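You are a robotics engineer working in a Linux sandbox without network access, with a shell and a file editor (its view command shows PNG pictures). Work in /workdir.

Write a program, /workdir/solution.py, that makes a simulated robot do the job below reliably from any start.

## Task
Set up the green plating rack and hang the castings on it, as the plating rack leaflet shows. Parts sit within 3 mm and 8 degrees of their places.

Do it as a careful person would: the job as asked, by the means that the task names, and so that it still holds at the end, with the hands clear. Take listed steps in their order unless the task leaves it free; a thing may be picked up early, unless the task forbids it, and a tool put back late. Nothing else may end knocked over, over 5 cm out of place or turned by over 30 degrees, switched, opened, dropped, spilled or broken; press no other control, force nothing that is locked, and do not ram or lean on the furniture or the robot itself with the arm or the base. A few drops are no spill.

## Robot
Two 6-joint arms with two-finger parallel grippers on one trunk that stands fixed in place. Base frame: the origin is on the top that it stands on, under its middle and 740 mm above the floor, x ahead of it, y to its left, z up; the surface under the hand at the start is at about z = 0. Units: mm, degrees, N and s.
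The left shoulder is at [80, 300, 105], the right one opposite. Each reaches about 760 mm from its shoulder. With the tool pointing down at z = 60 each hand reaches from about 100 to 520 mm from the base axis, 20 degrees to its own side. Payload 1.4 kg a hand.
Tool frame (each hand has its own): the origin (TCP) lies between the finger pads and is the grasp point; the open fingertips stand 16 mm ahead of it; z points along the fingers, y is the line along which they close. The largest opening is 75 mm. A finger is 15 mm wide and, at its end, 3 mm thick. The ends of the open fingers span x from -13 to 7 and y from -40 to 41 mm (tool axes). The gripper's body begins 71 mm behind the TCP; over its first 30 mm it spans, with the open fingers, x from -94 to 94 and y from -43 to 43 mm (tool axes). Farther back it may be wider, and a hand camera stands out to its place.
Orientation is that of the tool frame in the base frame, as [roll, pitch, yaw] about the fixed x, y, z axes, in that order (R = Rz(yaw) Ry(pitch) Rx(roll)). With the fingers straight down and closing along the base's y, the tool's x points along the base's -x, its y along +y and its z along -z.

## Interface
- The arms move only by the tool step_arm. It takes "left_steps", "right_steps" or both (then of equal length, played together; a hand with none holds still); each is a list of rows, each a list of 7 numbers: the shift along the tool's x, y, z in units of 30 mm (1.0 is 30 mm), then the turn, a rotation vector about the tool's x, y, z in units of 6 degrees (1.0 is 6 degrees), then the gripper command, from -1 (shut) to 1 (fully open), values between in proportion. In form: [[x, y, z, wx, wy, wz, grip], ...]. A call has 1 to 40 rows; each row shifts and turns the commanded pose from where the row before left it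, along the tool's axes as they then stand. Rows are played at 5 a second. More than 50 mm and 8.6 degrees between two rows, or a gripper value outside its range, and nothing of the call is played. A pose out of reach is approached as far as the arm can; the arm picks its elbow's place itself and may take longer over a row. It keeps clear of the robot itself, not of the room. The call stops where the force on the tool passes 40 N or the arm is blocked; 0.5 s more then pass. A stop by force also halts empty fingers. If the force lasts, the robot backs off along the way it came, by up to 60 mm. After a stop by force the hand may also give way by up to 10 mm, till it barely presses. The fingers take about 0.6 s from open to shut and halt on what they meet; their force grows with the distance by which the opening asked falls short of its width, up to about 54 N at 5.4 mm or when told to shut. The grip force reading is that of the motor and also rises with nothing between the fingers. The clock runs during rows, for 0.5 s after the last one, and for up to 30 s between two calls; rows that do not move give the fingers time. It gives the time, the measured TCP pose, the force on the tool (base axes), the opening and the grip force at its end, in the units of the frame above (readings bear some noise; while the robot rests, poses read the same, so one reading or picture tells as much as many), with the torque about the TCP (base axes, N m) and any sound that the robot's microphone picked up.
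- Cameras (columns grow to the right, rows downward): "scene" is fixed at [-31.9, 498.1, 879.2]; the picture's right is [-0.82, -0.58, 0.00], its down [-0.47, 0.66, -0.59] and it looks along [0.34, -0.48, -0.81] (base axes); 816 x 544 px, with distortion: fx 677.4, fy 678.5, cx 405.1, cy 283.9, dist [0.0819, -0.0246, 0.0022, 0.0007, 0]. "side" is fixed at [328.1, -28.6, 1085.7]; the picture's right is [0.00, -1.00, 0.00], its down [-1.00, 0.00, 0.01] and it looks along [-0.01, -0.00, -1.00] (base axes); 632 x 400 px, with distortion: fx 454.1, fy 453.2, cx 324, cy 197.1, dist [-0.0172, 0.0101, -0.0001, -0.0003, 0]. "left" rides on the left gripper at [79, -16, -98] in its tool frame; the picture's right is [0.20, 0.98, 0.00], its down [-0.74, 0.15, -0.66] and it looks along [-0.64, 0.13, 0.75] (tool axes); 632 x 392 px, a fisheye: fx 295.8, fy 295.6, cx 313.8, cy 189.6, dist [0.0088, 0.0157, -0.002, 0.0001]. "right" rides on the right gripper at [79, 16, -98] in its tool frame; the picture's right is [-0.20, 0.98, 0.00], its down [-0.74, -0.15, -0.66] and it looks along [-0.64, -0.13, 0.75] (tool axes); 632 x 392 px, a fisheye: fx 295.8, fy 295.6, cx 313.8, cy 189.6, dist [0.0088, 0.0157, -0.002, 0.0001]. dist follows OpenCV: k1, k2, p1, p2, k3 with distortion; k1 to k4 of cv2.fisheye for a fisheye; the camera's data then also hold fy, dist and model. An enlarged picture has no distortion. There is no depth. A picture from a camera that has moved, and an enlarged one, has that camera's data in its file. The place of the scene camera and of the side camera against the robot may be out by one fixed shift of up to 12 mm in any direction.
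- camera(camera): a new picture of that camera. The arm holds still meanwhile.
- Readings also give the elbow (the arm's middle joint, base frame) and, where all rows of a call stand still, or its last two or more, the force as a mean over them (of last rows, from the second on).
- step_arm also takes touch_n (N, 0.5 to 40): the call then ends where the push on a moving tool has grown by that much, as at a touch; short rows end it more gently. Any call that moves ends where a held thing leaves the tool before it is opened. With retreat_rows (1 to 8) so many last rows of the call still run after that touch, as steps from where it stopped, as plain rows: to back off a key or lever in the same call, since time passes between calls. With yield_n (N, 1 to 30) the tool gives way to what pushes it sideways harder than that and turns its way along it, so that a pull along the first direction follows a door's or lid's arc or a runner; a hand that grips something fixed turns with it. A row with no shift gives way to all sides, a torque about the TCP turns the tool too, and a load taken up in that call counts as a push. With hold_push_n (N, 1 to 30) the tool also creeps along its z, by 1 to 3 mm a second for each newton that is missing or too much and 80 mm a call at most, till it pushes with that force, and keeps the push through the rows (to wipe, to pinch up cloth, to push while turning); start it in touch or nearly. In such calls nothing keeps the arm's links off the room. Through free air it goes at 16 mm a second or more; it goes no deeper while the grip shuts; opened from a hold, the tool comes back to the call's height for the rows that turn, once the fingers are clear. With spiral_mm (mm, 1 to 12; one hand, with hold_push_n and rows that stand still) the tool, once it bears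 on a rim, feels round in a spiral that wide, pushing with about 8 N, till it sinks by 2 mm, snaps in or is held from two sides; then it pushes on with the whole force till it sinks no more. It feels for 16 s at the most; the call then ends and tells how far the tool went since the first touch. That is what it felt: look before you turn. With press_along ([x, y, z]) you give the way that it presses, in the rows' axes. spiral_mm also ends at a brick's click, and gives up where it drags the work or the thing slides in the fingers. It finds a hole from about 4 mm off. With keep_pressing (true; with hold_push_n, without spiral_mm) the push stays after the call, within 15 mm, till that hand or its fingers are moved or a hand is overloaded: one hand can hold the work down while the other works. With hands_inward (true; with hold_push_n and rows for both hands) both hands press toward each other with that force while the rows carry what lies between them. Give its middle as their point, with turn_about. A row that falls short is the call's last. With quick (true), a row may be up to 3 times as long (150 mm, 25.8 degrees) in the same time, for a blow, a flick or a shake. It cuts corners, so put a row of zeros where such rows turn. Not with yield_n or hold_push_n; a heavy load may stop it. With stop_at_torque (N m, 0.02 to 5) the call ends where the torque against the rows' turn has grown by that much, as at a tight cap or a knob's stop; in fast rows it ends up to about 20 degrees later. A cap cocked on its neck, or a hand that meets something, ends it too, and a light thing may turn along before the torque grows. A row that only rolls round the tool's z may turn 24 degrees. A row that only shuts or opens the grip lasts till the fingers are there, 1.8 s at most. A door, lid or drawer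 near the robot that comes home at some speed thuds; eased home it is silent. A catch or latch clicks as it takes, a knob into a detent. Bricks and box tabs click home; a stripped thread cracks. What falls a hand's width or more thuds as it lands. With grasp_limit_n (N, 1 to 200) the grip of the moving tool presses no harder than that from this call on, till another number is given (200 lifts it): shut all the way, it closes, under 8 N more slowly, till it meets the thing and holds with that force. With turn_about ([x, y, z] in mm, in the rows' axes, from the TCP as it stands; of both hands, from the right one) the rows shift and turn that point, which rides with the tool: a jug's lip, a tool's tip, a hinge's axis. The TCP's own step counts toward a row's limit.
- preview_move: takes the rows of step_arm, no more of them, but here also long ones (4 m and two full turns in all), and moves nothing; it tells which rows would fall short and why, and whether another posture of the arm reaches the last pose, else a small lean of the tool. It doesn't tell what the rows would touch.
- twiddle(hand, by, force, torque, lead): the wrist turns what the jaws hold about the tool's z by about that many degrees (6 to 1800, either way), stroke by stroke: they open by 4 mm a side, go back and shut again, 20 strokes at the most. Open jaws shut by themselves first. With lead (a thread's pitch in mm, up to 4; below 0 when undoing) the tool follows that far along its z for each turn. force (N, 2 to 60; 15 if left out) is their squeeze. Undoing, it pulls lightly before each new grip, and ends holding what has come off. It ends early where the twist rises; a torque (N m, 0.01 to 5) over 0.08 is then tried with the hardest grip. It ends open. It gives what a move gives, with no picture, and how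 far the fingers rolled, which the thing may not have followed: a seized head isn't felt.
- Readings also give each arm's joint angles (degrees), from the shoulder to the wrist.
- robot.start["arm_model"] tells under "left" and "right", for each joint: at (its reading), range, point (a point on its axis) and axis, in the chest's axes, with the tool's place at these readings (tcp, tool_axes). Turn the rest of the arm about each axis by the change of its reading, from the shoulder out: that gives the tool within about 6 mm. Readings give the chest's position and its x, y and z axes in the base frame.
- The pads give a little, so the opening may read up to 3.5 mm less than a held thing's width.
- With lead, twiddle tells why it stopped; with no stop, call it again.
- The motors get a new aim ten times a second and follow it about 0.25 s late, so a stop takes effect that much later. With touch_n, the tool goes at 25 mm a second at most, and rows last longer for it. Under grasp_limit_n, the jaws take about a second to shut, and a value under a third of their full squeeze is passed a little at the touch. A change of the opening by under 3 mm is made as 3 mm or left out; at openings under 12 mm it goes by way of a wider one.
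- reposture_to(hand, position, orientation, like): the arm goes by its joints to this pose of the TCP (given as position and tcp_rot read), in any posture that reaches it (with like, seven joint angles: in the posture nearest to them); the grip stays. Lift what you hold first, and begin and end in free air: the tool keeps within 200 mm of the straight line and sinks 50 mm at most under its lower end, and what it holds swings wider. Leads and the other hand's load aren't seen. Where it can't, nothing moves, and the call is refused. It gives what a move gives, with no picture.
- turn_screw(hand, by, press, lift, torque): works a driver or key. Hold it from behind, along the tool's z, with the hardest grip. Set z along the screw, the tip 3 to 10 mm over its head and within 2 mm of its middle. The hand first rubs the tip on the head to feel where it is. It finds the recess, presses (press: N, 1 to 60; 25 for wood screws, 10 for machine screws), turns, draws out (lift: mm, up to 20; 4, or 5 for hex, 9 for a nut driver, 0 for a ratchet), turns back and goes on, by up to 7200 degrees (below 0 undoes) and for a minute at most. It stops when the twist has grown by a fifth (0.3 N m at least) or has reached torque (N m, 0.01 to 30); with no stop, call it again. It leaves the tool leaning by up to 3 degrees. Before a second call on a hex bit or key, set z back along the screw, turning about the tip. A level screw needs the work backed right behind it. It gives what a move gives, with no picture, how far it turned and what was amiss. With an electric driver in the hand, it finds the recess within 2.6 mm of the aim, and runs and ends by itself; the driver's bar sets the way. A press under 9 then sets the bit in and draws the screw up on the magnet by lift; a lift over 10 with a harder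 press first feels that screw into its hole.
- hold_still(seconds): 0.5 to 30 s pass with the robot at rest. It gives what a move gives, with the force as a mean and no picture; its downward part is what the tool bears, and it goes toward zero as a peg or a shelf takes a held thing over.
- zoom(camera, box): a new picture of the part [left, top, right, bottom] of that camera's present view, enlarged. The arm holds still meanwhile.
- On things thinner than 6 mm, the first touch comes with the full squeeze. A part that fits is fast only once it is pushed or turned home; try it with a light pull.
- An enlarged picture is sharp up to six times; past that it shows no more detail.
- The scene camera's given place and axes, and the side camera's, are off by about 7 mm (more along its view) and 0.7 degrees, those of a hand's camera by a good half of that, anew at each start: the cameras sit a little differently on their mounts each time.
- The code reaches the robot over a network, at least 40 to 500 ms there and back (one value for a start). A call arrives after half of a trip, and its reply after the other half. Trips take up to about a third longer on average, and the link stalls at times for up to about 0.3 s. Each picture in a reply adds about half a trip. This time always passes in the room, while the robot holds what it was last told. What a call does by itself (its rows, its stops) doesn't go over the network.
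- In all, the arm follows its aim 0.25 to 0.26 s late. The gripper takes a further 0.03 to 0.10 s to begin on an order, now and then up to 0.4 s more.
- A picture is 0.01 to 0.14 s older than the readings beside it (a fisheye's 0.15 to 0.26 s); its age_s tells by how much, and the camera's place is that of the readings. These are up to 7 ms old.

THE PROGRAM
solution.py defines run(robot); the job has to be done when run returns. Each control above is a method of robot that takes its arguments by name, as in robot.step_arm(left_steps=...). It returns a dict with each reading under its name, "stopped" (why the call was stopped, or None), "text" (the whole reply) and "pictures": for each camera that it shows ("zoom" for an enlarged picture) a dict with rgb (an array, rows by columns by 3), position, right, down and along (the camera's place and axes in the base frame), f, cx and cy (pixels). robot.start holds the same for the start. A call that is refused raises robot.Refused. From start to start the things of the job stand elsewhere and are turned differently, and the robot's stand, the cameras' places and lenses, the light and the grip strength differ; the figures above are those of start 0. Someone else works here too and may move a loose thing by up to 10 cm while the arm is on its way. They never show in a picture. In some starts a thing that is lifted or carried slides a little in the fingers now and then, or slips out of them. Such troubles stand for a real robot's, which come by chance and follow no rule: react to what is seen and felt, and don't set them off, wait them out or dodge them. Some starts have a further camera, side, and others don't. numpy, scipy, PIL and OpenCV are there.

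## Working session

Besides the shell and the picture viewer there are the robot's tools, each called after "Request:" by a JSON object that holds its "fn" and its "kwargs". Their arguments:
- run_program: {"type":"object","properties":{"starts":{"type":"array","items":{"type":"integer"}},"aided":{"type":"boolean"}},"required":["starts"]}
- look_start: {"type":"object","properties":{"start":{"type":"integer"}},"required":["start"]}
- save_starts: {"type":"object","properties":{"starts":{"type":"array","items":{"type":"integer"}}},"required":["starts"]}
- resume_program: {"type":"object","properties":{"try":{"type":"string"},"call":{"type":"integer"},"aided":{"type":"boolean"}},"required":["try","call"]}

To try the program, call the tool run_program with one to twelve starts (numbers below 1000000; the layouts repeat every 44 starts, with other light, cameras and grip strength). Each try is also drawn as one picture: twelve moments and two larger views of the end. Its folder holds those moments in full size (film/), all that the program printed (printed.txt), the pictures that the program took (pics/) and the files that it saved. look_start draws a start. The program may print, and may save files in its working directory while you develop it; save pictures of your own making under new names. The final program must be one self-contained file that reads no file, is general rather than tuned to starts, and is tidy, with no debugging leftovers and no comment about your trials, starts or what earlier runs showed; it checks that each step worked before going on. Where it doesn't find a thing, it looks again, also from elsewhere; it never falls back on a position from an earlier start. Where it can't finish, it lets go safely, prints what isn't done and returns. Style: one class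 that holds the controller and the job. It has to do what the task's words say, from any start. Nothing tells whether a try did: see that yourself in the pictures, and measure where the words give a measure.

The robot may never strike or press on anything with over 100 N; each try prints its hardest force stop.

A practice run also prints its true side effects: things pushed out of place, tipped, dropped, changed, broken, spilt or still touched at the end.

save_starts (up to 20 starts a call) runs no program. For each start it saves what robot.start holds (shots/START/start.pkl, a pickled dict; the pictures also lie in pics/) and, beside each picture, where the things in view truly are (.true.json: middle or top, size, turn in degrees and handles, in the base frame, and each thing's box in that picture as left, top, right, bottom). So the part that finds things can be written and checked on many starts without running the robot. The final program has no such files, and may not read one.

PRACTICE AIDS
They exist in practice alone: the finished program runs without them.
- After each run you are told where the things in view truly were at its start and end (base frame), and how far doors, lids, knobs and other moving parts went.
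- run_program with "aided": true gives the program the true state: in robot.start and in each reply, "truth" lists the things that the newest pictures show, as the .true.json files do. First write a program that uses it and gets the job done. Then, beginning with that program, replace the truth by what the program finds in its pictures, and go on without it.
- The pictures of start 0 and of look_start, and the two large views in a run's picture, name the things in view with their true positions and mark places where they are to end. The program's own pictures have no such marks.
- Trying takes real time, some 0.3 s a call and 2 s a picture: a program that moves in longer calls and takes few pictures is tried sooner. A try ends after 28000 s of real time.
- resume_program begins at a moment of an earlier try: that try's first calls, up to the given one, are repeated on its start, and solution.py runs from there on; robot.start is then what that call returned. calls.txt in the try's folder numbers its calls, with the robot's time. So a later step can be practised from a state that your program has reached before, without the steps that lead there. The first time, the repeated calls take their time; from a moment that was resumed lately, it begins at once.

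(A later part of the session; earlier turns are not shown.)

```bash
cd /workdir && ./w.sh 25.3 368 392 150; echo ...; ./w.sh 25.3 440 490 150
```

```text
[368] travel left
[370] fit#257 rack green .97 n434 [-.41 1.22 1.06 .13 0 .02]
[370] fit#258 held medium hoop .88 n129 [-.15 -.25 .13 -.01 0 -.01]
[372] settle 1 [-1 3.6 1.5 .7 -.2 .3] -> [-.7 .5 .3 .4 .6 .1] F [-1.3, -.3, -1.6]
[374] fit#259 rack green .97 n412 [.33 .74 -1.68 .24 .05 -.09]
[375] fit#260 rack green .96 n387 [.02 .29 .08 .03 .06 -.12]
[375] fit#261 held medium hoop .77 n128 [.45 -.17 -.32 0 0 -.]
[375] fit#262 refit medium hoop .68 n31 [-1.63 .09 .57 .01 0 -.01]
[375] seen True [-3.9 .4 12.5] TRUE [-3.2 .4 12.4 0 1.]
[375] settle 0 [-1.9 .4 1.5 .2 -.2 .3] -> [-1.9 .4 1.5 .2 -.2 .3] F [-1.1, -3.1, -1.2]
[377] fit#263 rack green .95 n406 [-.01 .58 -1.4 .18 .07 .03]
[378] fit#264 rack green .97 n331 [-.2 .4 .31 .08 -.04 -.06]
[378] fit#265 held medium hoop .76 n119 [.35 .16 .03 0 .01 -.]
[378] fit#266 refit medium hoop .00 n10 [0 0 0 0 0 .]
[378] seen True [-1.6 2.1 5.4] TRUE [-1.2 1.5 5.4 0 .]
[380] settle 2 [-1.3 1.6 .4 -.2 .1 .3] -> [-2.1 1.7 -.5 -.2 .8 .7] F [-.7, .4, -.7]
[380] BLOCKED [-2.1 1.7 -.5 -.2 .8 .7] TRUE [-2.2 2.5 4.4 1 1.] F [-.7, .4, -.7]
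[381] travel right
[383] fit#267 rack green .97 n430 [-.18 .17 .19 .07 .09 -.04]
[383] fit#268 held medium hoop .88 n129 [.79 -.12 -.29 -.01 0 -.01]
[385] settle 1 [-.4 1.9 -1 -.2 .1 .1] -> [-.7 -.5 -.8 -.7 -.1 .] F [.4, -2.4, -1.4]
[387] fit#269 rack green .97 n405 [.07 .63 -1.36 .18 .06 .07]
[388] fit#270 rack green .95 n391 [-1.16 -3.17 -.77 -.47 .2 -.25]
[388] fit#271 held medium hoop .81 n130 [1.18 -.15 -.43 -.01 .01 -.]
[388] fit#272 refit medium hoop .36 n28 [-3.22 .33 .81 0 0 .]
[388] seen True [-.5 4.2 12.2] TRUE [-2.2 4.5 13.4 0 1.]
[389] settle 1 [1.5 4.2 1.2 .5 .2 .2] -> [.1 .9 .5 -.1 .5 .] F [1.6, 1.4, -.4]
[391] fit#273 rack green .96 n407 [.34 1.16 -1.28 .17 .06 .08]
[392] fit#274 rack green .97 n331 [.14 1.24 .46 .16 -.07 .04]
[392] fit#275 held medium hoop .78 n115 [-2.28 .24 .85 0 .01 -.]
[392] fit#276 refit medium hoop .78 n23 [-2.01 .22 .46 0 0 -.]
[392] seen True [-3.9 -.2 5.3] TRUE [-3.1 -.6 5.4 0 .]
...
[440] grip 0 34.6 
[441] seat_part left large hoop
[441] travel left
[442] travel right
[444] fit#313 rack green .90 n390 [-1.06 1.22 -4.12 .3 .63 .04]
[444] fit#314 held large hoop .73 n179 [-.26 .42 .14 0 .01 -.]
[445] settle 0 [-.9 -.4 -.5 .2 .1 .1] -> [-.9 -.4 -.5 .2 .1 .1] F [-1.9, -1.4, 2.3]
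[447] fit#315 rack green .87 n196 [-.01 1.32 1.49 .26 -.01 -.04]
[448] fit#316 rack green .91 n399 [-.42 .86 -3.03 .26 .37 .05]
[448] fit#317 held large hoop .77 n173 [-.02 .1 .21 .01 0 -.]
[448] fit#318 refit large hoop .57 n37 [-1.25 -.16 .43 0 -.01 .03]
[448] seen True [-4.7 1.1 9.6] TRUE [-6 .6 9.4 0 26.]
[449] settle 1 [-2.7 1.1 -1.4 .1 .5 -.] -> [-.6 .4 -1.4 .1 .4 .1] F [-2.1, .0, -.3]
[451] fit#319 rack green .85 n200 [.03 1.31 1.21 .23 .01 -.03]
[452] fit#320 rack green .90 n364 [-.69 .15 -2.2 .14 .27 -.01]
[452] fit#321 held large hoop .75 n157 [.38 .03 -.2 0 0 -.]
[452] fit#322 refit large hoop .50 n34 [-.8 -.09 .1 .01 .01 -.03]
[452] seen True [-3.2 1.7 3.3] TRUE [-4 .7 3.4 0 27.]
[455] settle 3 [-2.9 1.2 -1.7 .1 .8 .1] -> [-2.3 1.6 -2 .3 .9 -.1] F [-.2, -.9, 2.6]
[455] BLOCKED [-2.3 1.6 -2 .3 .9 -.1] TRUE [-4 .7 1.4 0 26.] F [-.2, -.9, 2.6]
[456] !! seat_part the large hoop does not go into its seat
[456] PRINT the large hoop does not go into its seat
[456] recover
[456] set_down left
[456] travel left
[459] settle 0 [.7 .7 .7 .1 -.2 .] -> [.7 .7 .7 .1 -.2 .] F [-.1, .9, 1.6]
[461] TOUCH .7 [-.7 -.5 -.3 0 -.3 -.2] F [-1.6, -.1, 5.4]
[461] before [-2.3 1.6 -2 .3 .9 -.1] TRUE [-4 .7 1.4 0 26.]
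[462] grip 50.0 49.7 TRUE [6.4 91.9 -30.6 -60 .]
[463] survey
[463] travel left
[464] travel right
[468] fit#323 find_tray tray v180scene .00 n0 [320.5 -75.7 0 -31.9]
[469] fit#324 identify ring v181scene .20 n108 [63 95.8 12 157.3]
[469] fit#325 identify hook v181scene .99 n160 [64.3 89.6 6.3 167.]
[470] fit#326 identify ring v182scene .46 n52 [205.8 201.9 3.4 -1.1]
[470] fit#327 identify hook v182scene .18 n79 [220.7 206.6 6.7 -110.1]
[471] fit#328 find_tray tray v183side 1.00 n214 [312.9 -118.6 0 -2.]
[471] fit#329 find_tray large hoop v183side .55 n148 [-1.29 .41 -.06 0 -.01 .]
[471] fit#330 find_tray large hoop v183side .82 n146 [-.36 -.18 -.04 0 0 .01]
[471] fit#331 find_tray large hoop v183side .81 n141 [-.24 -.04 -.03 0 0 -.]
[471] fit#332 find_tray large hoop v183side .76 n138 [-.12 -.16 -.01 0 -.01 .]
[472] fit#333 identify ring v184side .33 n96 [175.8 195.6 11.7 68.2]
[472] fit#334 identify hook v184side .94 n165 [174.8 196.3 6.5 68.]
[472] plan large hoop
[472] -> left [253 -64 23.] grasp [-9 0 7 0 126 .] via False 8.0
[472] pick left large hoop 
[472] travel left
[475] fit#335 part large hoop .28 n128 [255.9 -52.8 24.6 -2.]
[475] fit#336 part large hoop .17 n86 [267 -66.1 29.1 .7]
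[475] is [289.0, -67.0, 23.0, -93.0, 0]
[475] !! pick the large hoop is not where it was
[475] PRINT the large hoop is not where it was
[475] recover
[476] survey
[476] travel left
[481] fit#337 find_tray tray v188scene .63 n19 [301.2 -109.1 -.1 7.2]
[481] fit#338 find_tray large hoop v188scene .00 n0 [0 0 0 0 0 .]
[481] fit#339 find_tray large hoop v188scene .00 n0 [0 0 0 0 0 .]
[481] fit#340 find_tray large hoop v188scene .00 n0 [0 0 0 0 0 .]
[481] fit#341 find_tray large hoop v188scene .00 n0 [0 0 0 0 0 .]
[482] fit#342 identify ring v189scene .21 n109 [63 95.8 12 158.]
[482] fit#343 identify hook v189scene .99 n160 [64.3 89.6 6.3 167.]
[483] fit#344 identify ring v190scene .36 n47 [205.2 209.7 11.6 19.6]
[483] fit#345 identify hook v190scene .15 n78 [215.1 213.6 6.4 178.9]
[484] fit#346 find_tray tray v191side 1.00 n214 [312.8 -118.6 -.1 -2.]
[484] fit#347 find_tray large hoop v191side .56 n147 [-1.49 .39 -.07 0 -.01 .]
[484] fit#348 find_tray large hoop v191side .77 n144 [-.49 .12 -.03 0 -.01 .01]
[484] fit#349 find_tray large hoop v191side .80 n142 [-.24 -.06 -.03 0 0 .]
[484] fit#350 find_tray large hoop v191side .76 n141 [-.21 -.07 -.02 0 -.01 .]
[485] fit#351 identify ring v192side .34 n99 [175.7 195.7 11.7 68.4]
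[485] fit#352 identify hook v192side .96 n165 [174.8 196.3 6.5 68.]
[485] plan large hoop
[485] -> left [253 -64 23.] grasp [-9 0 7 0 126 .] via False 12.0
[485] pick left large hoop 
[485] travel left
[488] fit#353 part large hoop .31 n131 [255.7 -53.9 24.8 -2.]
[488] fit#354 part large hoop .26 n87 [267.1 -66 28.9 -2.3]
[488] is [289.0, -67.0, 23.0, -93.0, 0]
[488] !! pick the large hoop is not where it was
[488] PRINT the large hoop is not where it was
[488] recover
[489] survey
[489] travel left
```

```bash
cd /workdir && ./w.sh 25.4 626 640 150 | grep -v "rack green"; echo; ./w.sh 25.5 676 690 150| grep -v "rack green"; echo; ./w.sh 25.7 538 550 150| grep -v "rack green"; sed -n 262,282p src/p5.py
```

```text
[626] travel left
[628] fit#538 held large hoop .77 n174 [-1.07 -.15 .38 .02 0 .]
[629] settle 0 [-.5 1 .2 0 0 .2] -> [-.5 1 .2 0 0 .2] F [-2.0, .1, 3.0]
[632] fit#542 held large hoop .80 n173 [.01 -.25 .13 0 -.01 .]
[632] fit#543 refit large hoop .76 n51 [-2.25 .28 .64 0 0 -.01]
[632] seen True [-5.3 2.2 13.9] TRUE [-5.3 2.6 14.4 0 37.]
[633] settle 1 [-3.3 2.2 2.9 .3 -.1 .2] -> [-1.7 1.8 .3 .1 .2 .4] F [-1.6, -1.6, -.6]
[636] fit#547 held large hoop .81 n167 [1.53 .06 -.39 .01 -.01 .]
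[636] fit#548 refit large hoop .86 n35 [.32 -.03 -.07 0 .01 .]
[636] seen True [-2.9 1.3 5.] TRUE [-3.3 1.7 5.4 -1 36.]
[638] settle 2 [-2.6 .8 0 .1 .8 .6] -> [-2.7 1 -.7 0 .8 .5] F [-1.6, -1.2, 1.9]
[638] BLOCKED [-2.7 1 -.7 0 .8 .5] TRUE [-3.3 1.7 4.4 -1 36.] F [-1.6, -1.2, 1.9]
[639] !! seat_part the large hoop does not go into its seat
[639] PRINT the large hoop does not go into its seat
[639] recover
[639] set_down right
[639] travel right

[676] settle 1 [-1.4 1.1 -3.3 .2 .6 .1] -> [.8 -.1 .6 -.3 -.3 -.3] F [.5, -2.1, -.4]
[679] fit#578 held large hoop .73 n168 [.07 .08 .04 0 0 -.]
[679] fit#579 refit large hoop .57 n37 [-1.31 -.18 .27 0 -.01 .01]
[679] seen True [-4.5 1.2 9.2] TRUE [-6.4 1.3 8.4 0 1.]
[682] settle 3 [-2.5 1.2 -1.8 .1 .2 -.] -> [-2.4 1.9 -1.2 .6 .7 .1] F [-.6, -1.7, -.3]
[685] fit#582 held large hoop .72 n152 [-1.51 -.23 .62 .01 0 -.]
[685] fit#583 refit large hoop .60 n35 [-.38 -.15 -.27 0 -.01 -.02]
[685] seen True [-5.3 2 2.5] TRUE [-7.4 2.2 2.4 0 .]
[688] settle 3 [-5 1.5 -2.5 .4 1.3 -.6] -> [-4.2 2.1 -2.8 .6 1.3 -.3] F [-2.0, .0, .2]
[688] BLOCKED [-4.2 2.1 -2.8 .6 1.3 -.3] TRUE [-7.4 2.2 1.4 0 1.] F [-2.0, .0, .2]
[689] !! RACK MOVED [346.0, 86.0, 108.0] -86.0 0
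[689] !! seat_part the large hoop does not go into its seat
[689] PRINT the large hoop does not go into its seat
[689] recover
[689] set_down left
[689] travel left

[539] fit#407 held large hoop .81 n170 [-1.29 -.11 .39 -.01 -.02 -.]
[540] settle 0 [-1.4 -.8 -1.3 -.5 .2 .4] -> [-1.4 -.8 -1.3 -.5 .2 .4] F [-1.9, -3.0, -.6]
[543] fit#411 held large hoop .74 n171 [-.16 .26 .09 .01 -.01 .]
[543] fit#412 refit large hoop .79 n48 [-1.28 .18 .28 0 -.01 .]
[543] seen True [-5.1 .2 9.4] TRUE [-5.6 -.2 9.4 0 30.]
[544] settle 1 [-3.1 .2 -1.6 -.2 -.1 .2] -> [-1.4 -.2 -1.1 0 -.2 .3] F [-2.8, -.7, .1]
[547] fit#416 held large hoop .77 n160 [.11 .24 .05 0 -.01 -.01]
[547] fit#417 refit large hoop .49 n45 [-1.7 .24 .43 .01 0 -.03]
[547] seen True [-4.8 2.9 5.6] TRUE [-3.7 1.9 4.4 1 30.]
[549] settle 2 [-4.5 2.4 .6 .1 .3 .6] -> [-4.2 2 -.4 .1 .5 .2] F [-1.4, 2.1, -.6]
[549] BLOCKED [-4.2 2 -.4 .1 .5 .2] TRUE [-2.7 1.9 3.4 0 30.] F [-1.4, 2.1, -.6]
[550] !! seat_part the large hoop does not go into its seat
[550] PRINT the large hoop does not go into its seat
[550] recover
[550] set_down right
[550] travel right
        hold = inv(self.tool_pose(arm)) @ thing.pose
        self.set_grip(arm, 0)
        arm.held, arm.width = thing, grasp.width
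        arm.hold = arm.first_hold = frame(*(hold - inv(grip))[:3] @ grip[:, 3] * [1, 0, 1]) @ inv(grip)
        if not self.holds_well(arm):
            raise Setback(f'the fingers missed the {thing.kind}')

    def lift(self, arm):
        tool = self.tool_pose(arm)
        heights = [height for height in (20, 45) if leeway(self.solve(arm, frame(z=height) @ tool)) > 0]
        self.glide(arm, [frame(z=max(heights, default=10)) @ tool], 10., free=False)
        arm.way_out = []
        if arm.held.kind not in RADIUS or not self.holds_well(arm):
            self.sight_held(arm)

    def let_go(self, arm):
        self.carry_along()
        thing, arm.held = arm.held, None
        thing.on_rack = inv(self.rack.pose) @ thing.pose
        self.set_grip(arm, arm.width + SPARE_OPENING)
        arm.way_out = [self.tool_pose(arm) @ frame(z=-BACK_OFF)]
```

```bash
cd /workdir && cat src/p0.py src/p1.py
```

```text
"""Sets up the plating rack: three bars, twelve castings and two hooks.

Every thing is found by fitting the outline of its shape to enlarged pictures.  The rack's frame doubles as the
gauge by which the arms and the cameras are calibrated.  Lengths are in mm, angles in degrees, poses are 4 x 4.
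"""
import functools
import itertools
from types import SimpleNamespace as Bag

import cv2
import numpy as np
from numpy.linalg import inv, norm
from scipy import ndimage
from scipy.sparse.csgraph import dijkstra
from scipy.spatial import ConvexHull
from scipy.spatial.distance import cdist
from scipy.spatial.transform import Rotation

# ---------------------------------------------------------------- poses and kinematics

UP = np.array([0., 0., 1.])
JOINTS = [((60, 300, 104.9), 2), ((20, 0, 0), 1), ((0, 0, 264), 1), ((-60, 0, 245), 1), ((0, 0, 74), 0),
          ((0, 0, 0), 2)]  # each joint's offset from the one before, and its axis
TCP = np.array([44, 0, 166.27])
LOWEST = np.array([-148., -88, 25, -88, -84, -118])
HIGHEST = np.array([148., 118, 175, 88, 84, 118])


def unit(v):
    v = np.asarray(v, float)
    return v / (norm(v, axis=-1, keepdims=True) + 1e-12)


def frame(x=0., y=0., z=0., rx=0., ry=0., rz=0.):
    """The pose with this position and rotation vector."""
    pose = np.eye(4)
    pose[:3, :3] = cv2.Rodrigues(np.radians([rx, ry, rz]))[0]
    pose[:3, 3] = x, y, z
    return pose


def twist(pose):
    """The six numbers from which frame() makes this pose."""
    return np.r_[pose[:3, 3], np.degrees(cv2.Rodrigues(pose[:3, :3].copy())[0].ravel())]


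def apply(pose, points):
    return np.asarray(points, float) @ pose[:3, :3].T + pose[:3, 3]


def heading(pose):
    return np.degrees(np.arctan2(pose[1, 0], pose[0, 0]))


def carrier(about):
    """Takes a small motion from the frame `about` into the frame in which that is given."""
    carry = np.kron(np.eye(2), about[:3, :3])
    carry[:3, 3:] = np.radians(np.cross(about[:3, 3], about[:3, :3].T).T)
    return carry


def spread(sigmas, about=np.eye(4)):
    """The covariance of a small motion whose six parts are independent in the frame `about`."""
    return carrier(about) @ np.diag(np.square(sigmas)) @ carrier(about).T


def chain(side, q):
    """The frames of the six joints and of the tool."""
    pose, frames = np.eye(4), []
    for (offset, axis), angle in zip(JOINTS, np.radians(q)):
        step, a, b = np.eye(4), (axis + 1) % 3, (axis + 2) % 3
        step[a, a] = step[b, b] = np.cos(angle)
        step[b, a], step[a, b] = np.sin(angle), -np.sin(angle)
        step[:3, 3] = offset[0], side * offset[1], offset[2]
        pose = pose @ step
        frames.append(pose)
    tool = pose.copy()
    tool[:3, 3] = apply(pose, TCP)
    return np.array(frames + [tool])


def joint_axes(frames):
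    return np.array([pose[:3, axis] for pose, (_, axis) in zip(frames, JOINTS)])


def jacobian(frames, point):
    """Shift of `point` and turn of the tool, in base axes, for a degree of each joint."""
    axes = joint_axes(frames)
    return np.vstack([np.radians(np.cross(axes, point - frames[:6, :3, 3])).T, axes.T])


def gravity(frames):
    """The rough torque (N m) that the arm's own weight puts on each joint."""
    at = frames[:6, :3, 3]
    masses = np.array([0, 1.4, 1., .8, 0, .8])
    centres = np.vstack([(at[:5] + at[1:]) / 2, apply(frames[5], [3, 0, 70])])
    levers = np.einsum('jk,jkc->jc', np.triu(np.tile(masses, (6, 1))), centres[None] - at[:, None])
    return 9.81e-3 * (np.cross(UP, levers) * joint_axes(frames)).sum(1)


def angles_for(side, pose):
    """The joint angles for one tool pose or a stack of them; NaN where it is out of reach."""
    axes = pose[..., :3, :3]
    wrist = pose[..., :3, 3] - axes @ TCP - np.multiply(JOINTS[0][0], [1, side, 1])
    swing = np.arctan2(wrist[..., 1], wrist[..., 0])
    cos, sin = np.cos(swing)[..., None], np.sin(swing)[..., None]
    out, across = cos * axes[..., 0, :] + sin * axes[..., 1, :], cos * axes[..., 1, :] - sin * axes[..., 0, :]
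    pitch = np.arctan2(out[..., 2], axes[..., 2, 2]) % (2 * np.pi)
    reach = np.hypot(wrist[..., 0], wrist[..., 1]) - 20 - 74 * np.sin(pitch)
    height = wrist[..., 2] - 74 * np.cos(pitch)
    upper, fore = 264, np.hypot(60, 245)
    bend = (reach ** 2 + height ** 2 - upper ** 2 - fore ** 2) / (2 * upper * fore)
    bend = np.arccos(np.where(abs(bend) <= 1, bend, np.nan))
    shoulder = np.arctan2(reach, height) - np.arctan2(fore * np.sin(bend), upper + fore * np.cos(bend))
    elbow = bend + np.arctan2(60, 245)
    return np.degrees(np.stack([swing, shoulder, elbow, pitch - shoulder - elbow,
                                -np.arcsin(np.clip(across[..., 2], -1, 1)),
                                np.arctan2(across[..., 0], across[..., 1])], -1))


def leeway(q):
    """How many degrees are left to the nearest joint limit."""
    return np.nan_to_num(np.minimum(q - LOWEST, HIGHEST - q), nan=-99.).min(-1)


# ---------------------------------------------------------------- shapes
# A shape has edges (rows of point, tangent, two limits for the outward normal, radius), convex hulls that
# paint it into a picture, and rounded boxes (pose, half sizes and radius) for keeping clear of it.

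CORNERS = np.array(list(itertools.product((-1., 1.), repeat=3)))


def edge_rows(points, tangent, limit_a=0., limit_b=0., radius=0.):
    rows = np.zeros((len(points), 13))
    rows[:, :3], rows[:, 3:6], rows[:, 6:9], rows[:, 9:12], rows[:, 12] = points, tangent, limit_a, limit_b, radius
    return rows


def dotted(a, b, spacing):
    count = max(1, round(norm(b - a) / spacing))
    return a + (b - a) * ((np.arange(count) + .5) / count)[:, None]


def convex(points, spacing=3., radius=0.):
    points = np.array(points, float)
    hull, edges = ConvexHull(points), []
    for i, neighbours in enumerate(hull.neighbors):
        for j in neighbours[neighbours > i]:
            m, n = hull.equations[[i, j], :3]
            if m @ n < .9999:
                a, b = points[np.intersect1d(hull.simplices[i], hull.simplices[j])]
                edges.append(edge_rows(dotted(a, b, spacing), unit(b - a), m - n * (m @ n), n - m * (m @ n), radius))
    return Bag(edges=np.vstack(edges), hulls=[points], boxes=[])


def brick(corner_a, corner_b, spacing=3., radius=.5):
    middle, half = np.add(corner_a, corner_b) / 2, abs(np.subtract(corner_a, corner_b)) / 2 - radius
    return Bag(edges=convex(middle + CORNERS * half, spacing, radius).edges,
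               hulls=[middle + CORNERS * (half + .7 * radius)], boxes=[(frame(*middle), [*half, radius])])


def rod(a, b, radius, spacing=4., ends=False):
    a, b = np.array(a, float), np.array(b, float)
    pose, along = frame(*(a + b) / 2), unit(b - a)
    first = unit(np.cross(along, np.eye(3)[np.argmin(abs(along))]))
    pose[:3, :3] = np.array([first, np.cross(along, first), along]).T
    angles = np.arange(16)[:, None] * np.pi / 8
    spokes = np.cos(angles) * pose[:3, 0] + np.sin(angles) * pose[:3, 1]
    edges = [edge_rows(dotted(a, b, spacing), along, radius=radius)]
    if ends:
        edges += [edge_rows(end + radius * spokes, np.cross(along, spokes), way, spokes)
                  for end, way in ((a, -along), (b, along))]
    size = [radius / 4, radius / 4, max(0, norm(b - a) / 2 - .75 * radius), .75 * radius]
    return Bag(edges=np.vstack(edges), hulls=[np.vstack([a + radius * spokes, b + radius * spokes])],
               boxes=[(pose, size if ends else [0, 0, norm(b - a) / 2, radius])])


def union(pieces, colour, coloured_from=-np.inf, sheen=0.):
    """A shape that is bare steel up to x = coloured_from, and looks grey at angles whose sine is below `sheen`."""
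    boxes = [box for piece in pieces for box in piece.boxes]
    hulls = np.array([np.resize(hull, (32, 3)) for piece in pieces for hull in piece.hulls])
    low, high = hulls.min((0, 1)), hulls.max((0, 1))
    edges = np.vstack([piece.edges for piece in pieces])
    sparse = np.unique((edges[:, :3] / 6).round(), axis=0, return_index=True)[1]
    return Bag(edges=edges, hulls=hulls, colour=colour, coloured_from=coloured_from, sheen=sheen,
               middle=(low + high) / 2, half=(high - low) / 2, balls=edges[sparse][:, [0, 1, 2, 12]],
               box_poses=np.array([inv(pose) for pose, _ in boxes]), box_sizes=np.array([size for _, size in boxes]))


# The rack's frame has its origin under the middle of its plate, x to the back and y to the left.
POCKETS = [(-59.9, 77.06), (-14.9, 127.06), (30.1, 177.06)]  # x and top, from the low bar to the top bar
POCKET_DEPTH = 15.
POST_X, POST_Y, POST_TOP = 64., 108., 215.
PRONGS = (-78., -26., 26., 78.)
RADIUS = {'ring': 11.7, 'medium hoop': 15., 'large hoop': 18.}
WALL = 2.3


def rack_shape():
    pieces = [rod([63.9, -POST_Y, 190.3], [63.9, POST_Y, 190.3], 3.7)]
    rail_tops = [(x + 5.8, top - 19) for x, top in POCKETS[1:]] + [(67.2, 187.3)]
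    for side in (-1, 1):
        y = side * POST_Y
        pieces += [rod([POST_X, y, 12], [POST_X, y, 193], 3.77), rod([-69.2, y, 12], [-58.4, y, 58], 3.77),
                   rod([POST_X, y, 193.3], [POST_X, y, POST_TOP], 6.76, 2, ends=True)]
        for (x, top), (rail_x, rail_z) in zip(POCKETS, rail_tops):
            pieces += [brick([x - 7.46, side * 100.1, top - 22.7], [x + 7.46, side * 119.8, top]),
                       rod([x + 6.3, y, top - 19], [rail_x, y, rail_z], 3.77)]
        for x in (-70, POST_X):
            pieces[0].boxes += brick([x - 8, y - 8, 0], [x + 8, y + 8, 10]).boxes
    pieces[0].boxes += brick([-85, -125, -9], [85, 125, 4]).boxes
    return union(pieces, 'green')


def bar_shape(with_body, with_prongs):
    """Origin in its middle, y along it, prongs toward -x; with the edges of its green body, its bare prongs or both."""
    body = [brick([-3, -115.5, -9], [3, 115.5, 9], 2, .9)]
    prongs = [brick([-25, y - 2.5, -9], [end, y + 2.5, top], 1.5, .2)
              for y in PRONGS for end, top in ((-3, -7), (-23.4, -3.5))]
    for piece in body * (not with_body) + prongs * (not with_prongs):
        piece.edges = piece.edges[:0]
    shape = union(body + prongs, 'green', -3.1, .27 * with_prongs)
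    shape.balls = np.vstack([shape.balls, [[x, y, -6.5, 2.5] for x in (-22.5, -13) for y in PRONGS]])
    return shape


def casting_shape(radius, colour):
    """Origin in the middle, axis along x."""
    section = [(way * x, 1.006 * (radius - depth)) for way in (-1, 1)
               for x, depth in ((3.3, WALL), (3.55, 1.4), (3.15, .35), (1.1, 0))]
    angles = np.linspace(0, 2 * np.pi, 25)
    pieces = [convex([[x, r * np.cos(a), r * np.sin(a)] for x, r in section for a in pair], 1.6)
              for pair in zip(angles, angles[1:])]
    pieces[0].boxes = [(frame(rx=angle), [2.5, radius - 1, .4 * radius - 1, 1]) for angle in (0, 45, 90, 135)]
    return union(pieces, colour)


def hook_shape():
    """Origin in the middle of the collar, stem toward -z, curl toward +x."""
    curl = [[13 - 13 * np.cos(a), 0, 26 + 13 * np.sin(a)] for a in np.linspace(0, np.pi, 9)]
    wire = [[0, 0, 6.9]] + curl
    pieces = [brick([-5.9, -5.9, -6.9], [5.9, 5.9, 6.9], 1.5), rod([0, 0, -23.8], [0, 0, -6.9], 2.9, 1.5, ends=True),
              rod(curl[-1], [26, 0, 16], 2.75, 1.5, ends=True)]
    return union(pieces + [rod(a, b, 2.75, 1.5) for a, b in zip(wire, wire[1:])], 'copper')


SHAPES = {'frame': rack_shape(), 'bar': bar_shape(True, False), 'prongs': bar_shape(False, True), 'hook': hook_shape(),
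          'ring': casting_shape(RADIUS['ring'], 'copper'),
          'medium hoop': casting_shape(RADIUS['medium hoop'], 'gold'),
          'large hoop': casting_shape(RADIUS['large hoop'], 'silver'),
          'tray': union([brick([-80, -76, 0], [80, 76, 12])], 'pale')}
CLOSE_UPS = {**SHAPES, 'bar': bar_shape(True, True)}

# A finger's cross-sections in the tool frame, less their rounding: z, from x, to x, inner and outer face.
FINGER = np.array([[15.3, -2.9, 5.8, .76, 2.3], [6, -11.8, 6.3, .65, 3.8], [-8, -22.6, 6.2, .8, 6],
                   [-22, -34.8, 7, 1.6, 10.1], [-36, -50.2, 6.8, 3.2, 16.4], [-52, -94, 7.3, 3.2, 26],
                   [-66, -94, 7.3, 3.2, 27]])
FINGER_ROUNDING = .7


@functools.lru_cache
def hand_shape(opening):
    """The hand as its own camera sees it, with the edges of the fingers' ends."""
    pieces = [convex([[x, way * (opening / 2 + y), cut[0]] for cut in pair for x in cut[1:3] for y in cut[3:]],
                     1.5, FINGER_ROUNDING) for way in (-1, 1) for pair in zip(FINGER, FINGER[1:])]
    shape = union(pieces + [brick([-94, -66, -88], [9, 66, -58])], 'dark')
    shape.edges = shape.edges[shape.edges[:, 2] > -33]
    return shape


@functools.lru_cache
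def hand_balls(side, opening):
    """Balls (x, y, z, radius) that cover the hand, with a margin that grows away from the fingertips."""
    balls = []
    for z in (15.3, 11.5, 7, 1, -6, -15, -25, -36, -44, -52, -64):
        low, high, inner, outer = (np.interp(-z, -FINGER[:, 0], FINGER[:, k]) for k in range(1, 5))
        margin = FINGER_ROUNDING + .08 * (16 - z)
        balls += [[x, way * (opening / 2 + y), z, margin] for way in (-1, 1) for y in (inner, outer)
                  for x in np.linspace(low, high, 2 + int((high - low) / (7 + 2 * margin)))]
    balls += [[x, y, -74, 20] for x in np.linspace(-83, -4, 5) for y in np.linspace(-32, 32, 4)]
    balls += [[-44, 0, z, 42] for z in (-105, -135, -166)] + [[-82, 0, -97, 27]]
    balls += [[-15 + 103 * k, -18 * side * k, -120 + 12 * k, 16] for k in np.linspace(0, .8, 6)]
    return np.array(balls + [[88, -18 * side, -108, 24]])


def link_balls(frames):
    """Balls that cover an arm from its foot to its wrist."""
    at = frames[:, :3, 3]
    spine = [at[0] * [1, 1, .4], at[1], at[2], apply(frames[2], [-60, 0, 50]), at[3], at[4]]
    return np.array([[*(a + (b - a) * k), 50] for a, b in zip(spine, spine[1:])
                     for k in np.linspace(0, 1, 2 + int(norm(b - a) / 45))])


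def box_distance(points, half):
    outside = abs(points) - half
    return norm(np.maximum(outside, 0), axis=-1) + np.minimum(outside.max(-1), 0)


def gap_to(shape, pose, balls, enough):
    """The least distance from the balls to a shape, or `enough` where it is more."""
    points = (balls[:, :3] - pose[:3, 3]) @ pose[:3, :3]
    near = box_distance(points - shape.middle, shape.half) - balls[:, 3] < enough + shape.half.max() / 5
    if not near.any():
        return enough
    local = points[near] @ shape.box_poses[:, :3, :3].transpose(0, 2, 1) + shape.box_poses[:, None, :3, 3]
    sizes = shape.box_sizes[:, None]
    return min(enough, (box_distance(local, sizes[..., :3]) - sizes[..., 3] - balls[near, 3]).min())
```

```bash
cd /workdir && cat > a7.py <<'E'
from v import *
ims=[]
for r,fs in (('25.3',(317,321)),('25.4',(542,547)),('25.5',(578,582)),('25.7',(411,416))):
    D=load(r);j=job(D)
    for n in fs:
        f=D['fits'][n];fr=D['fits'][n-1];arm=j.arms[D['obs'][f['v']]['name']=='right']
        camr=inv(fr['pose'])@fr['cam'];tool=camr@inv(arm.mount);hoop=camr@inv(f['cam'])@f['pose']
        hs=hand_shape(35.5);P=np.c_[apply(tool,hs.edges[:,:3]),hs.edges[:,12]]
        g=[gap_to(SHAPES['frame'],np.eye(4),P[i:i+1],30) for i in range(len(P))];i=np.argmin(g)
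        print(r,n,arm.name,'hoop',hoop[:3,3].round(1),'hold',(inv(tool)@hoop)[:3,3].round(1),'z',tool[:3,2].round(2),'y',tool[:3,1].round(2),'gap %.1f'%g[i],P[i,:3].round(1),hs.edges[i,:3].round(1))
    ims+=[fitim(D,fs[1],400),fitim(D,fs[1]+1,400)]
show(ims,4)
E
python3 a7.py
```

```text
25.3 317 left hoop [-76.8  79.   57.7] hold [ 0.6  0.5 10.3] z [ 0.7  -0.32 -0.64] y [-0.    0.89 -0.45] gap 3.0 [-71.  101.1  55.7] [-9.3 21.1  8.6]
25.3 321 left hoop [-75.4  79.8  51.6] hold [1.1 0.4 9.6] z [ 0.7  -0.32 -0.64] y [-0.01  0.89 -0.45] gap 0.9 [-68.9 101.4  54.4] [-12.2  18.4   5.4]
25.4 542 right hoop [-76.5 -75.6  61.7] hold [ 1.4 -0.4 10.1] z [ 0.71  0.42 -0.57] y [-0.    0.81  0.59] gap 2.0 [ -70.1 -100.4   59.6] [-12.2 -21.6   5.4]
25.4 547 right hoop [-75.1 -76.7  53.4] hold [ 1.7 -0.1  9.4] z [ 0.7   0.42 -0.58] y [-0.    0.81  0.59] gap 0.1 [ -68.1 -100.6   55.1] [-14.  -18.4   3.1]
25.5 578 left hoop [-76.6  79.4  57.5] hold [1.5 0.5 9.1] z [ 0.7   0.   -0.71] y [0. 1. 0.] gap 1.3 [-69.3 100.3  68.4] [-11.3  21.5   6.5]
25.5 582 left hoop [-79.8  79.9  51.6] hold [2.9 0.1 6.5] z [ 0.69 -0.   -0.72] y [0.01 1.   0.01] gap 1.3 [-69.4 101.1  61.5] [-11.3  21.5   6.5]
25.7 411 right hoop [-77.2 -77.8  57.6] hold [1.3 0.1 9.7] z [ 0.71  0.32 -0.63] y [-0.    0.89  0.45] gap 2.4 [ -70.4 -100.5   55.4] [ -9.3 -21.1   8.6]
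25.7 416 right hoop [-76.4 -75.1  53.6] hold [1.9 0.6 8.6] z [ 0.7   0.33 -0.63] y [-0.01  0.89  0.46] gap 0.4 [ -68.4 -100.4   54.4] [-12.2 -21.6   5.4]
```

```bash
cd /workdir && cat > a8.py <<'E'
from v import *
import re
for r in sys.argv[1:]:
    D=load(r);j=job(D);L=open(rundir(r)+'/log.txt').read().split('\n');out=[];cur=None
    num=lambda s:np.array([float(x) for x in re.findall(r'-?\d*\.?\d+',s)])
    for l in L:
        if '] pick ' in l and ('ring' in l or 'hoop' in l): cur=dict(n=l.split('] pick ')[1][0]+l.split()[4][0],parts=[],h=[]);out.append(cur)
        elif '] pick' in l: cur=None
        if not cur: continue
        m=re.search(r'fit#(\d+) (\w+)',l)
        if m and m[2]=='sight_part': cur['parts'].append(int(m[1]))
        if m and m[2]=='sight_held': last=int(m[1])
        if '  seen True' in l and 'TRUE' in l:
            f=D['fits'][last];k=last
            while D['fits'][k]['who']!='sight_rack': k-=1
            fr=D['fits'][k];arm=j.arms[D['obs'][f['v']]['name']=='right'];tool=inv(fr['pose'])@fr['cam']@inv(arm.mount);hoop=inv(fr['pose'])@fr['cam']@inv(f['cam'])@f['pose']
            seat=min([s for s in j.seats if s.kind==f['kind']],key=lambda s:norm((s.pose-hoop)[:3,3]))
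            t=num(l.split('TRUE')[1])[0]+seat.pose[0,3];pad=(1,0,12) if f['kind'][0]=='m' else (.5,0,11)
            cur['h'].append((t-apply(tool,pad)[0],hoop[0,3]-t,np.degrees(np.arcsin(tool[0,2]))))
    print(r,' '.join('%s %.1f(sz%.1f,t%.0f)'%(c['n'],*np.mean(c['h'],0)) for c in out if c['h']))
E
python3 a8.py 23.0 23.2 25.3 25.4 25.5 25.7
```

```text
23.0 rr 1.4(sz-0.8,t45) rr 2.8(sz-2.4,t45) rr 3.1(sz-2.3,t45) lr 2.6(sz-2.0,t45) rm 0.5(sz-1.6,t45) rm 0.7(sz0.5,t45) rm 0.3(sz1.0,t45) rm -0.2(sz2.2,t45) ll -1.4(sz1.6,t54) rl -2.0(sz-0.3,t45) rl -3.2(sz1.1,t45) rl -2.3(sz2.3,t45)
23.2 lr 4.1(sz-2.6,t45) rr 3.2(sz-2.0,t45) rr 3.0(sz-1.3,t45) lr 1.9(sz-0.4,t39) rm 1.1(sz0.8,t45) rm 0.7(sz0.5,t45) rm 1.2(sz0.0,t45) rm 2.1(sz-0.2,t45) ll -5.2(sz0.6,t44) ll -1.6(sz1.6,t45) rl -0.1(sz0.2,t15) rl -0.8(sz0.6,t15) rl -0.3(sz0.8,t45)
25.3 lr 2.1(sz-1.3,t45) lr 0.7(sz0.6,t39) lr 0.5(sz-0.7,t45) rr 0.7(sz-1.6,t45) lm -1.1(sz-1.0,t45) lm -1.6(sz0.8,t45) rm -0.2(sz0.4,t45) lm 0.7(sz1.3,t45) ll -3.2(sz2.3,t44) rl -0.0(sz-0.5,t15)
25.4 rr 0.8(sz1.3,t45) rr -0.6(sz0.5,t45) rr 0.7(sz-0.7,t45) lr -0.2(sz0.4,t45) rm -0.0(sz0.6,t45) rm -1.8(sz0.6,t39) rm -1.3(sz0.6,t45) rm 1.3(sz0.1,t15) ll -3.3(sz2.0,t44) ll -3.1(sz1.4,t45) rl -2.6(sz1.1,t45) rl -3.6(sz1.9,t45)
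25.5 lr -0.5(sz0.3,t45) lr -2.0(sz1.2,t45) rr -0.5(sz1.2,t45) rr 0.9(sz-1.0,t45) rm -2.9(sz2.4,t45) lm -1.2(sz1.0,t45) rm -1.7(sz1.2,t45) rm -1.0(sz0.2,t45) ll -5.5(sz2.1,t44)
25.7 lr -0.5(sz0.9,t45) lr 1.4(sz-0.8,t45) rr 1.8(sz-0.3,t45) rr -0.8(sz1.2,t45) rm -1.6(sz1.2,t45) lm -1.4(sz-0.6,t45) rm -1.8(sz0.3,t45) rm -1.5(sz0.4,t45) ll -2.0(sz1.9,t45) rl -2.0(sz1.4,t45) rl -4.7(sz1.4,t45) rl -3.3(sz1.2,t45)
```

```bash
cd /workdir && ./w.sh 25.3 126 131 120 | grep -E "part|is \[|->"; echo; ./w.sh 25.4 132 228 120| grep -E "part|is \[|\] ->|identify bar"; echo; ./w.sh 25.5 40 192 120| grep -E "\] fit.*part|is \[|\] ->|identify bar"; echo; ./w.sh 25.7 126 131 120| grep -E "part|is \[|->"
```

```text
[128] -> left [488 322 6.] grasp [0 51 12 108 108 -33.] via False 11.6
[130] fit#90 part cbar .89 n216 [488.7 269.3 6.8 -179.7]
[130] is [506.0, 314.0, 9.0, 89.0, 0]

[134] -> left [395 360 10.] grasp [0 42 11 104 104 -38.] via False 9.5
[136] fit#95 part cbar .80 n168 [343.5 360.7 9.8 89.9]
[136] is [400.0, 345.0, 9.0, -1.0, 0]
[150] fit#124 identify bar v82side .95 n238 [401.1 357.3 8.8 -90.2]
[163] -> left [401 357 9.] grasp [0 36 12 108 108 -33.] via False 9.7
[165] fit#139 part cbar .79 n159 [347 361.5 6.7 89.7]
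[165] is [400.0, 345.0, 9.0, -1.0, 0]
[179] fit#167 identify bar v105side .96 n238 [401.1 357.3 8.8 -90.2]
[192] -> left [401 357 9.] grasp [0 33 12 101 101 -42.] via False 9.8
[194] fit#182 part cbar .76 n157 [347.3 361.5 7.5 89.8]
[194] is [400.0, 345.0, 9.0, -1.0, 0]
[210] fit#213 identify bar v130side .96 n238 [401.1 357.3 8.8 -90.2]
[223] -> left [401 357 9.] grasp [0 23 13 98 98 -45.] via False 11.4
[225] fit#228 part cbar .80 n217 [399.3 361.2 8.1 89.8]
[225] is [400.0, 345.0, 9.0, -1.0, 0]
[227] fit#229 part cbar .64 n267 [345.2 361.1 8.3 89.7]
[227] is [400.0, 345.0, 9.0, -1.0, 0]

[55] fit#48 identify bar v35side 1.00 n236 [257 341.3 8.9 93.9]
[56] fit#49 identify bar v36side 1.00 n238 [440.6 405.7 8.8 -94.1]
[63] fit#54 identify bar v41scene .96 n226 [392.4 255.5 8.9 96.8]
[63] -> left [257 341 9.] grasp [0 -5 12 -116 -116 -21.] via (array([170., -80., 9.]), -60) 4.5
[66] fit#55 part cbar .15 n151 [309.8 338.4 7.3 93.6]
[66] fit#56 part cbar .93 n187 [306.1 321.5 5.6 92.]
[66] is [339.0, 289.0, 9.0, .0, 0]
[80] fit#83 identify bar v53side 1.00 n236 [334 309.7 8.9 92.4]
[81] fit#84 identify bar v54side 1.00 n237 [440.7 405.7 8.8 -94.1]
[89] fit#93 identify bar v60scene .96 n227 [392.5 255.6 8.9 96.8]
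[97] -> left [334 310 9.] grasp [0 59 14 126 126 -2.] via False 4.6
[99] fit#109 part cbar .90 n174 [331.4 312.7 8.8 92.3]
[99] is [339.0, 289.0, 9.0, .0, 0]
[101] fit#110 part cbar .88 n152 [330.8 311.3 8.4 92.3]
[101] is [339.0, 289.0, 9.0, .0, 0]
[102] settle 0 [-.4 .4 -.1 -.2 -.1 .2] -> [-.4 .4 -.1 -.2 -.1 .2] F [-.2, .7, 2.5]
[114] settle 1 [-1.5 .6 -1 .1 .2 .1] -> [-.2 .1 .4 0 0 .2] F [-1.7, .8, -3.2]
[116] settle 1 [-.8 -.4 1.6 0 -.1 -.2] -> [.5 .8 1.2 -.2 .1 .1] F [-1.3, .8, -.1]
[124] -> left [441 406 9.] grasp [0 -62 13 -120 120 15.] via (array([170., -80., 9.]), -60) 6.8
[126] fit#126 part cbar .75 n181 [382.7 414.5 7.3 -94.]
[126] is [450.0, 404.0, 9.0, 174.0, 0]
[140] fit#153 identify bar v90side 1.00 n237 [440.6 405.7 8.8 -94.1]
[148] fit#162 identify bar v96scene .95 n225 [392.8 255.6 8.9 96.7]
[156] -> left [441 406 9.] grasp [0 1 14 127 -127 .] via (array([260., 320., 9.]), 150) 8.0
[158] fit#175 part cbar .87 n152 [379.3 413.9 5.9 -94.1]
[158] is [450.0, 404.0, 9.0, 174.0, 0]
[173] fit#202 identify bar v116side 1.00 n237 [440.6 405.8 8.9 -94.1]
[181] fit#211 identify bar v122scene .95 n225 [392.8 255.6 8.9 96.7]
[189] -> left [441 406 9.] grasp [0 31 14 127 -127 .] via (array([260., 320., 9.]), 150) 7.9
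[191] fit#224 part cbar .87 n157 [432.2 410.7 5.2 -94.1]
[191] is [450.0, 404.0, 9.0, 174.0, 0]

[128] -> left [215 400 9.] grasp [0 23 13 98 98 -45.] via False 11.9
[131] fit#85 part cbar .82 n154 [168.8 425.2 10.1 59.8]
[131] is [210.0, 388.0, 9.0, -30.0, 0]
```

```bash
cd /workdir && python3 v.py r25.3 s320 90 r25.4 95 228 229 r25.5 56 126 175 224 r25.7 85
```

```text
(no output)
```

View /workdir/m.png

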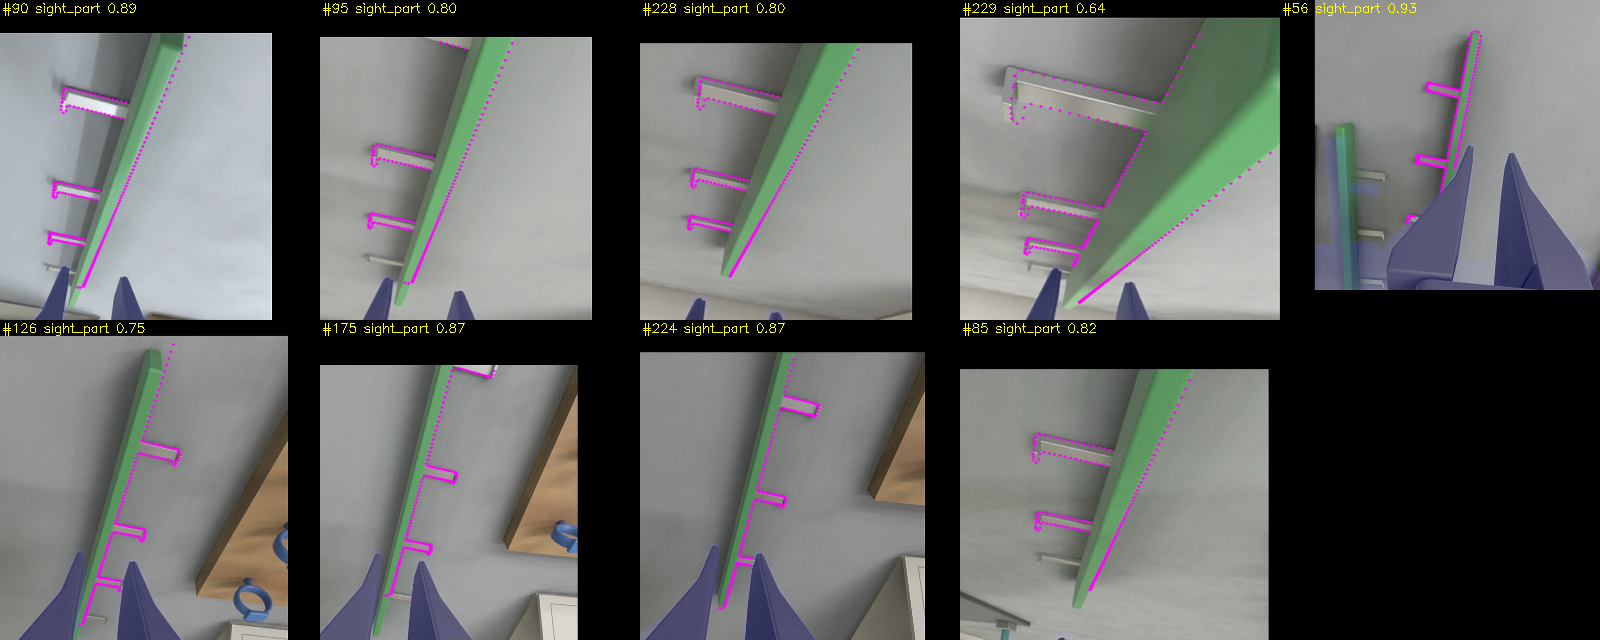

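```bash
cd /workdir && cat > a9.py <<'E'
from v import *
def ends(view,pose,hidden):
    out=[]
    for middle in (-142,-89,89,142):
        at=project(view,apply(pose,np.linspace([0,middle-14,6],[0,middle+14,6],12)))[None]
        green=sample(tint(view,'green'),at)[sample(hidden,at,1)==0]
        out.append(np.median(green) if len(green)>5 else np.nan)
    return np.array(out)
for r in sys.argv[1:]:
    D=load(r);seen=set();prev=-9
    for n,f in enumerate(D['fits']):
        if f['who']=='sight_part' and f['kind']=='cbar' and f['v'] not in seen:
            seen.add(f['v']);first=f['v']!=prev+1;prev=f['v']
            if not first: continue
            f,v,h,sh=fitview(D,n)
            found=likeliest((best_fit(v,sh,f['guess'][:1],s,h) for s in ([4,4,2,.4,.4,2],[8,8,4,1,1,8])),'green')
            if not found: print(r,n,'none');continue
            E=[ends(v,found.pose@frame(y=y),h) for y in (0,-52,52)]
            bad=[bool(((e>.1)!=[0,1,1,0])[~np.isnan(e)].any()) for e in E]
            print(r,n,'%.2f'%found.score,(found.pose-f['guess'][0])[:3,3].round(),E[0].round(2),[int(b) for b in bad])
E
python3 a9.py 23.0 23.2 24.3 24.4 24.5 24.7 25.3 25.4 25.5 25.7
```

```text
23.0 43 0.81 [-3.  1.  1.] [ nan  nan 0.36  nan] [0, 1, 0]
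23.0 60 0.77 [-5.  3.  0.] [ nan  nan 0.36  nan] [0, 1, 0]
23.0 77 0.70 [-3.  2. -1.] [ nan  nan 0.35  nan] [0, 1, 0]
23.2 47 0.82 [-4. -1. -0.] [ nan  nan 0.38  nan] [0, 1, 0]
23.2 64 0.75 [-5.  2. -2.] [ nan 0.35 0.37  nan] [0, 1, 1]
23.2 81 0.71 [-5.  3. -4.] [-0.03  0.3    nan   nan] [0, 1, 1]
24.3 53 0.83 [-4.  1. -0.] [ nan 0.34 0.34  nan] [0, 1, 1]
24.3 70 0.83 [-3.  1. -0.] [-0.03  0.34  0.35   nan] [0, 1, 1]
24.3 118 0.93 [-5.  1.  0.] [ nan 0.34 0.3   nan] [0, 1, 1]
24.3 121 0.74 [ 2.  1. -3.] [ nan 0.3  0.35  nan] [0, 1, 1]
24.4 62 0.90 [-7.  3. -1.] [ nan  nan 0.35  nan] [0, 1, 0]
24.4 79 0.81 [-6.  4. -1.] [0.01 0.37 0.38  nan] [0, 1, 1]
24.4 96 0.89 [-7.  0.  1.] [ nan 0.37  nan  nan] [0, 0, 1]
24.4 99 0.87 [ 1. -0.  1.] [0.01 0.34 0.37  nan] [0, 1, 1]
24.5 146 0.60 [20. 30. -2.] [ nan  nan 0.01  nan] [1, 0, 0]
24.5 160 0.67 [-2.  9. -0.] [ nan 0.32  nan  nan] [0, 0, 1]
24.5 203 0.64 [-1. -0. -4.] [  nan  0.34 -0.07 -0.08] [1, 0, 1]
24.5 236 0.62 [ 1. -1. -3.] [  nan  0.33 -0.07 -0.08] [1, 0, 1]
24.5 270 0.64 [ 0. -1. -5.] [  nan  0.33 -0.07   nan] [1, 0, 1]
24.5 304 0.64 [-2. -1. -9.] [  nan  0.34 -0.07   nan] [1, 0, 1]
24.5 337 0.64 [ 0. -0. -3.] [  nan  0.33 -0.07   nan] [1, 0, 1]
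24.5 425 0.58 [-0. -0. -4.] [  nan  0.33 -0.07   nan] [1, 0, 1]
24.5 663 0.79 [-3.  0. -2.] [ nan 0.34  nan  nan] [0, 0, 1]
24.5 696 0.74 [-5.  3. -4.] [ nan 0.37  nan  nan] [0, 0, 1]
24.5 699 0.74 [0. 4. 0.] [  nan  0.34  0.24 -0.27] [0, 1, 1]
24.7 50 0.79 [-2. -1.  1.] [ nan  nan 0.39  nan] [0, 1, 0]
24.7 67 0.72 [-2. -1.  0.] [ nan  nan 0.39  nan] [0, 1, 0]
25.3 53 0.84 [-4.  1. -1.] [ nan 0.34 0.34  nan] [0, 1, 1]
25.3 70 0.83 [-3.  2. -0.] [-0.02  0.34  0.34   nan] [0, 1, 1]
25.3 87 0.96 [-5. -1.  1.] [ nan 0.35 0.3   nan] [0, 1, 1]
25.3 90 0.87 [ 0. -0.  0.] [0.01 0.27 0.3   nan] [0, 1, 1]
25.3 126 0.87 [-4.  1. -1.] [0.01 0.28 0.24  nan] [0, 1, 1]
25.4 58 0.89 [-6.  4. -0.] [ nan  nan 0.34  nan] [0, 1, 0]
25.4 75 0.78 [-7.  5. -1.] [0.01 0.37 0.37  nan] [0, 1, 1]
25.4 92 0.82 [-5.  2.  0.] [0.01 0.38  nan  nan] [0, 1, 1]
25.4 95 0.78 [ 0.  1. -1.] [0.01 0.34 0.38  nan] [0, 1, 1]
25.4 139 0.71 [-3.  4. -1.] [0.   0.35  nan  nan] [0, 1, 1]
25.4 182 0.73 [-2.  4. -1.] [0.   0.33  nan  nan] [0, 1, 1]
25.4 228 0.80 [-2.  4. -1.] [-0.01  0.33   nan   nan] [0, 1, 1]
25.4 273 0.76 [-2.  4. -1.] [-0.    0.34  0.38   nan] [0, 1, 1]
25.5 55 0.67 [ -3. -22.  -3.] [ nan  nan 0.01  nan] [1, 0, 0]
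25.5 109 0.88 [-3.  3. -0.] [ nan  nan 0.36  nan] [0, 1, 0]
25.5 126 0.73 [-7.  5. -1.] [ nan 0.37  nan  nan] [0, 0, 1]
25.5 175 none
25.5 224 0.87 [-8.  5. -4.] [ nan  nan 0.37 0.01] [0, 1, 1]
25.5 227 0.85 [-4.  3.  0.] [ nan  nan 0.31  nan] [0, 1, 0]
25.5 244 0.78 [-7.  3. -1.] [0.01 0.35  nan  nan] [0, 1, 1]
25.5 248 0.73 [1. 1. 2.] [  nan  0.35  0.28 -0.08] [0, 1, 1]
25.5 307 0.92 [-5.  2.  4.] [ nan 0.27  nan  nan] [0, 0, 1]
25.7 48 0.76 [-2. -0.  1.] [0.01 0.37 0.39  nan] [0, 1, 1]
25.7 65 0.75 [-0. -0. -1.] [ nan 0.37 0.38  nan] [0, 1, 1]
25.7 82 0.90 [-10.  -2.   3.] [ nan  nan 0.38 0.02] [0, 1, 1]
25.7 85 0.76 [-2. -1.  0.] [0.01 0.3   nan  nan] [0, 1, 1]
25.7 132 0.84 [-3. -0. -3.] [0.01 0.31  nan  nan] [0, 1, 1]
```

```bash
cd /workdir && cat > a10.py <<'E'
from v import *
ims=[]
for r in ('25.4','25.5','25.7'):
    D=load(r);j=job(D)
    for name in ('scene','side'):
        v=[v for v in j.overviews if v.name==name][-1];v.cache={}
        c=project(v,np.array([280,80,0.]));k=v.f/norm(v.pose[:3,3]-[280,80,0]);h=int(200*k)
        x0,y0=max(0,int(c[0]-h)),max(0,int(c[1]-h*.66));sl=np.s_[y0:y0+int(1.33*h),x0:x0+2*h]
        im=v.rgb.copy();e=cv2.morphologyEx(np.uint8(v.bare),cv2.MORPH_GRADIENT,np.ones((2,2),np.uint8))>0;im[e]=(255,0,0)
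        ims.append(cv2.resize(im[sl][...,::-1],(532,354)))
ims=[ims[i] for i in (0,2,4,1,3,5)]
cv2.imwrite('m.png',np.vstack([np.hstack(ims[:3]),np.hstack(ims[3:])]))
E
python3 a10.py
```

```text
(no output)
```

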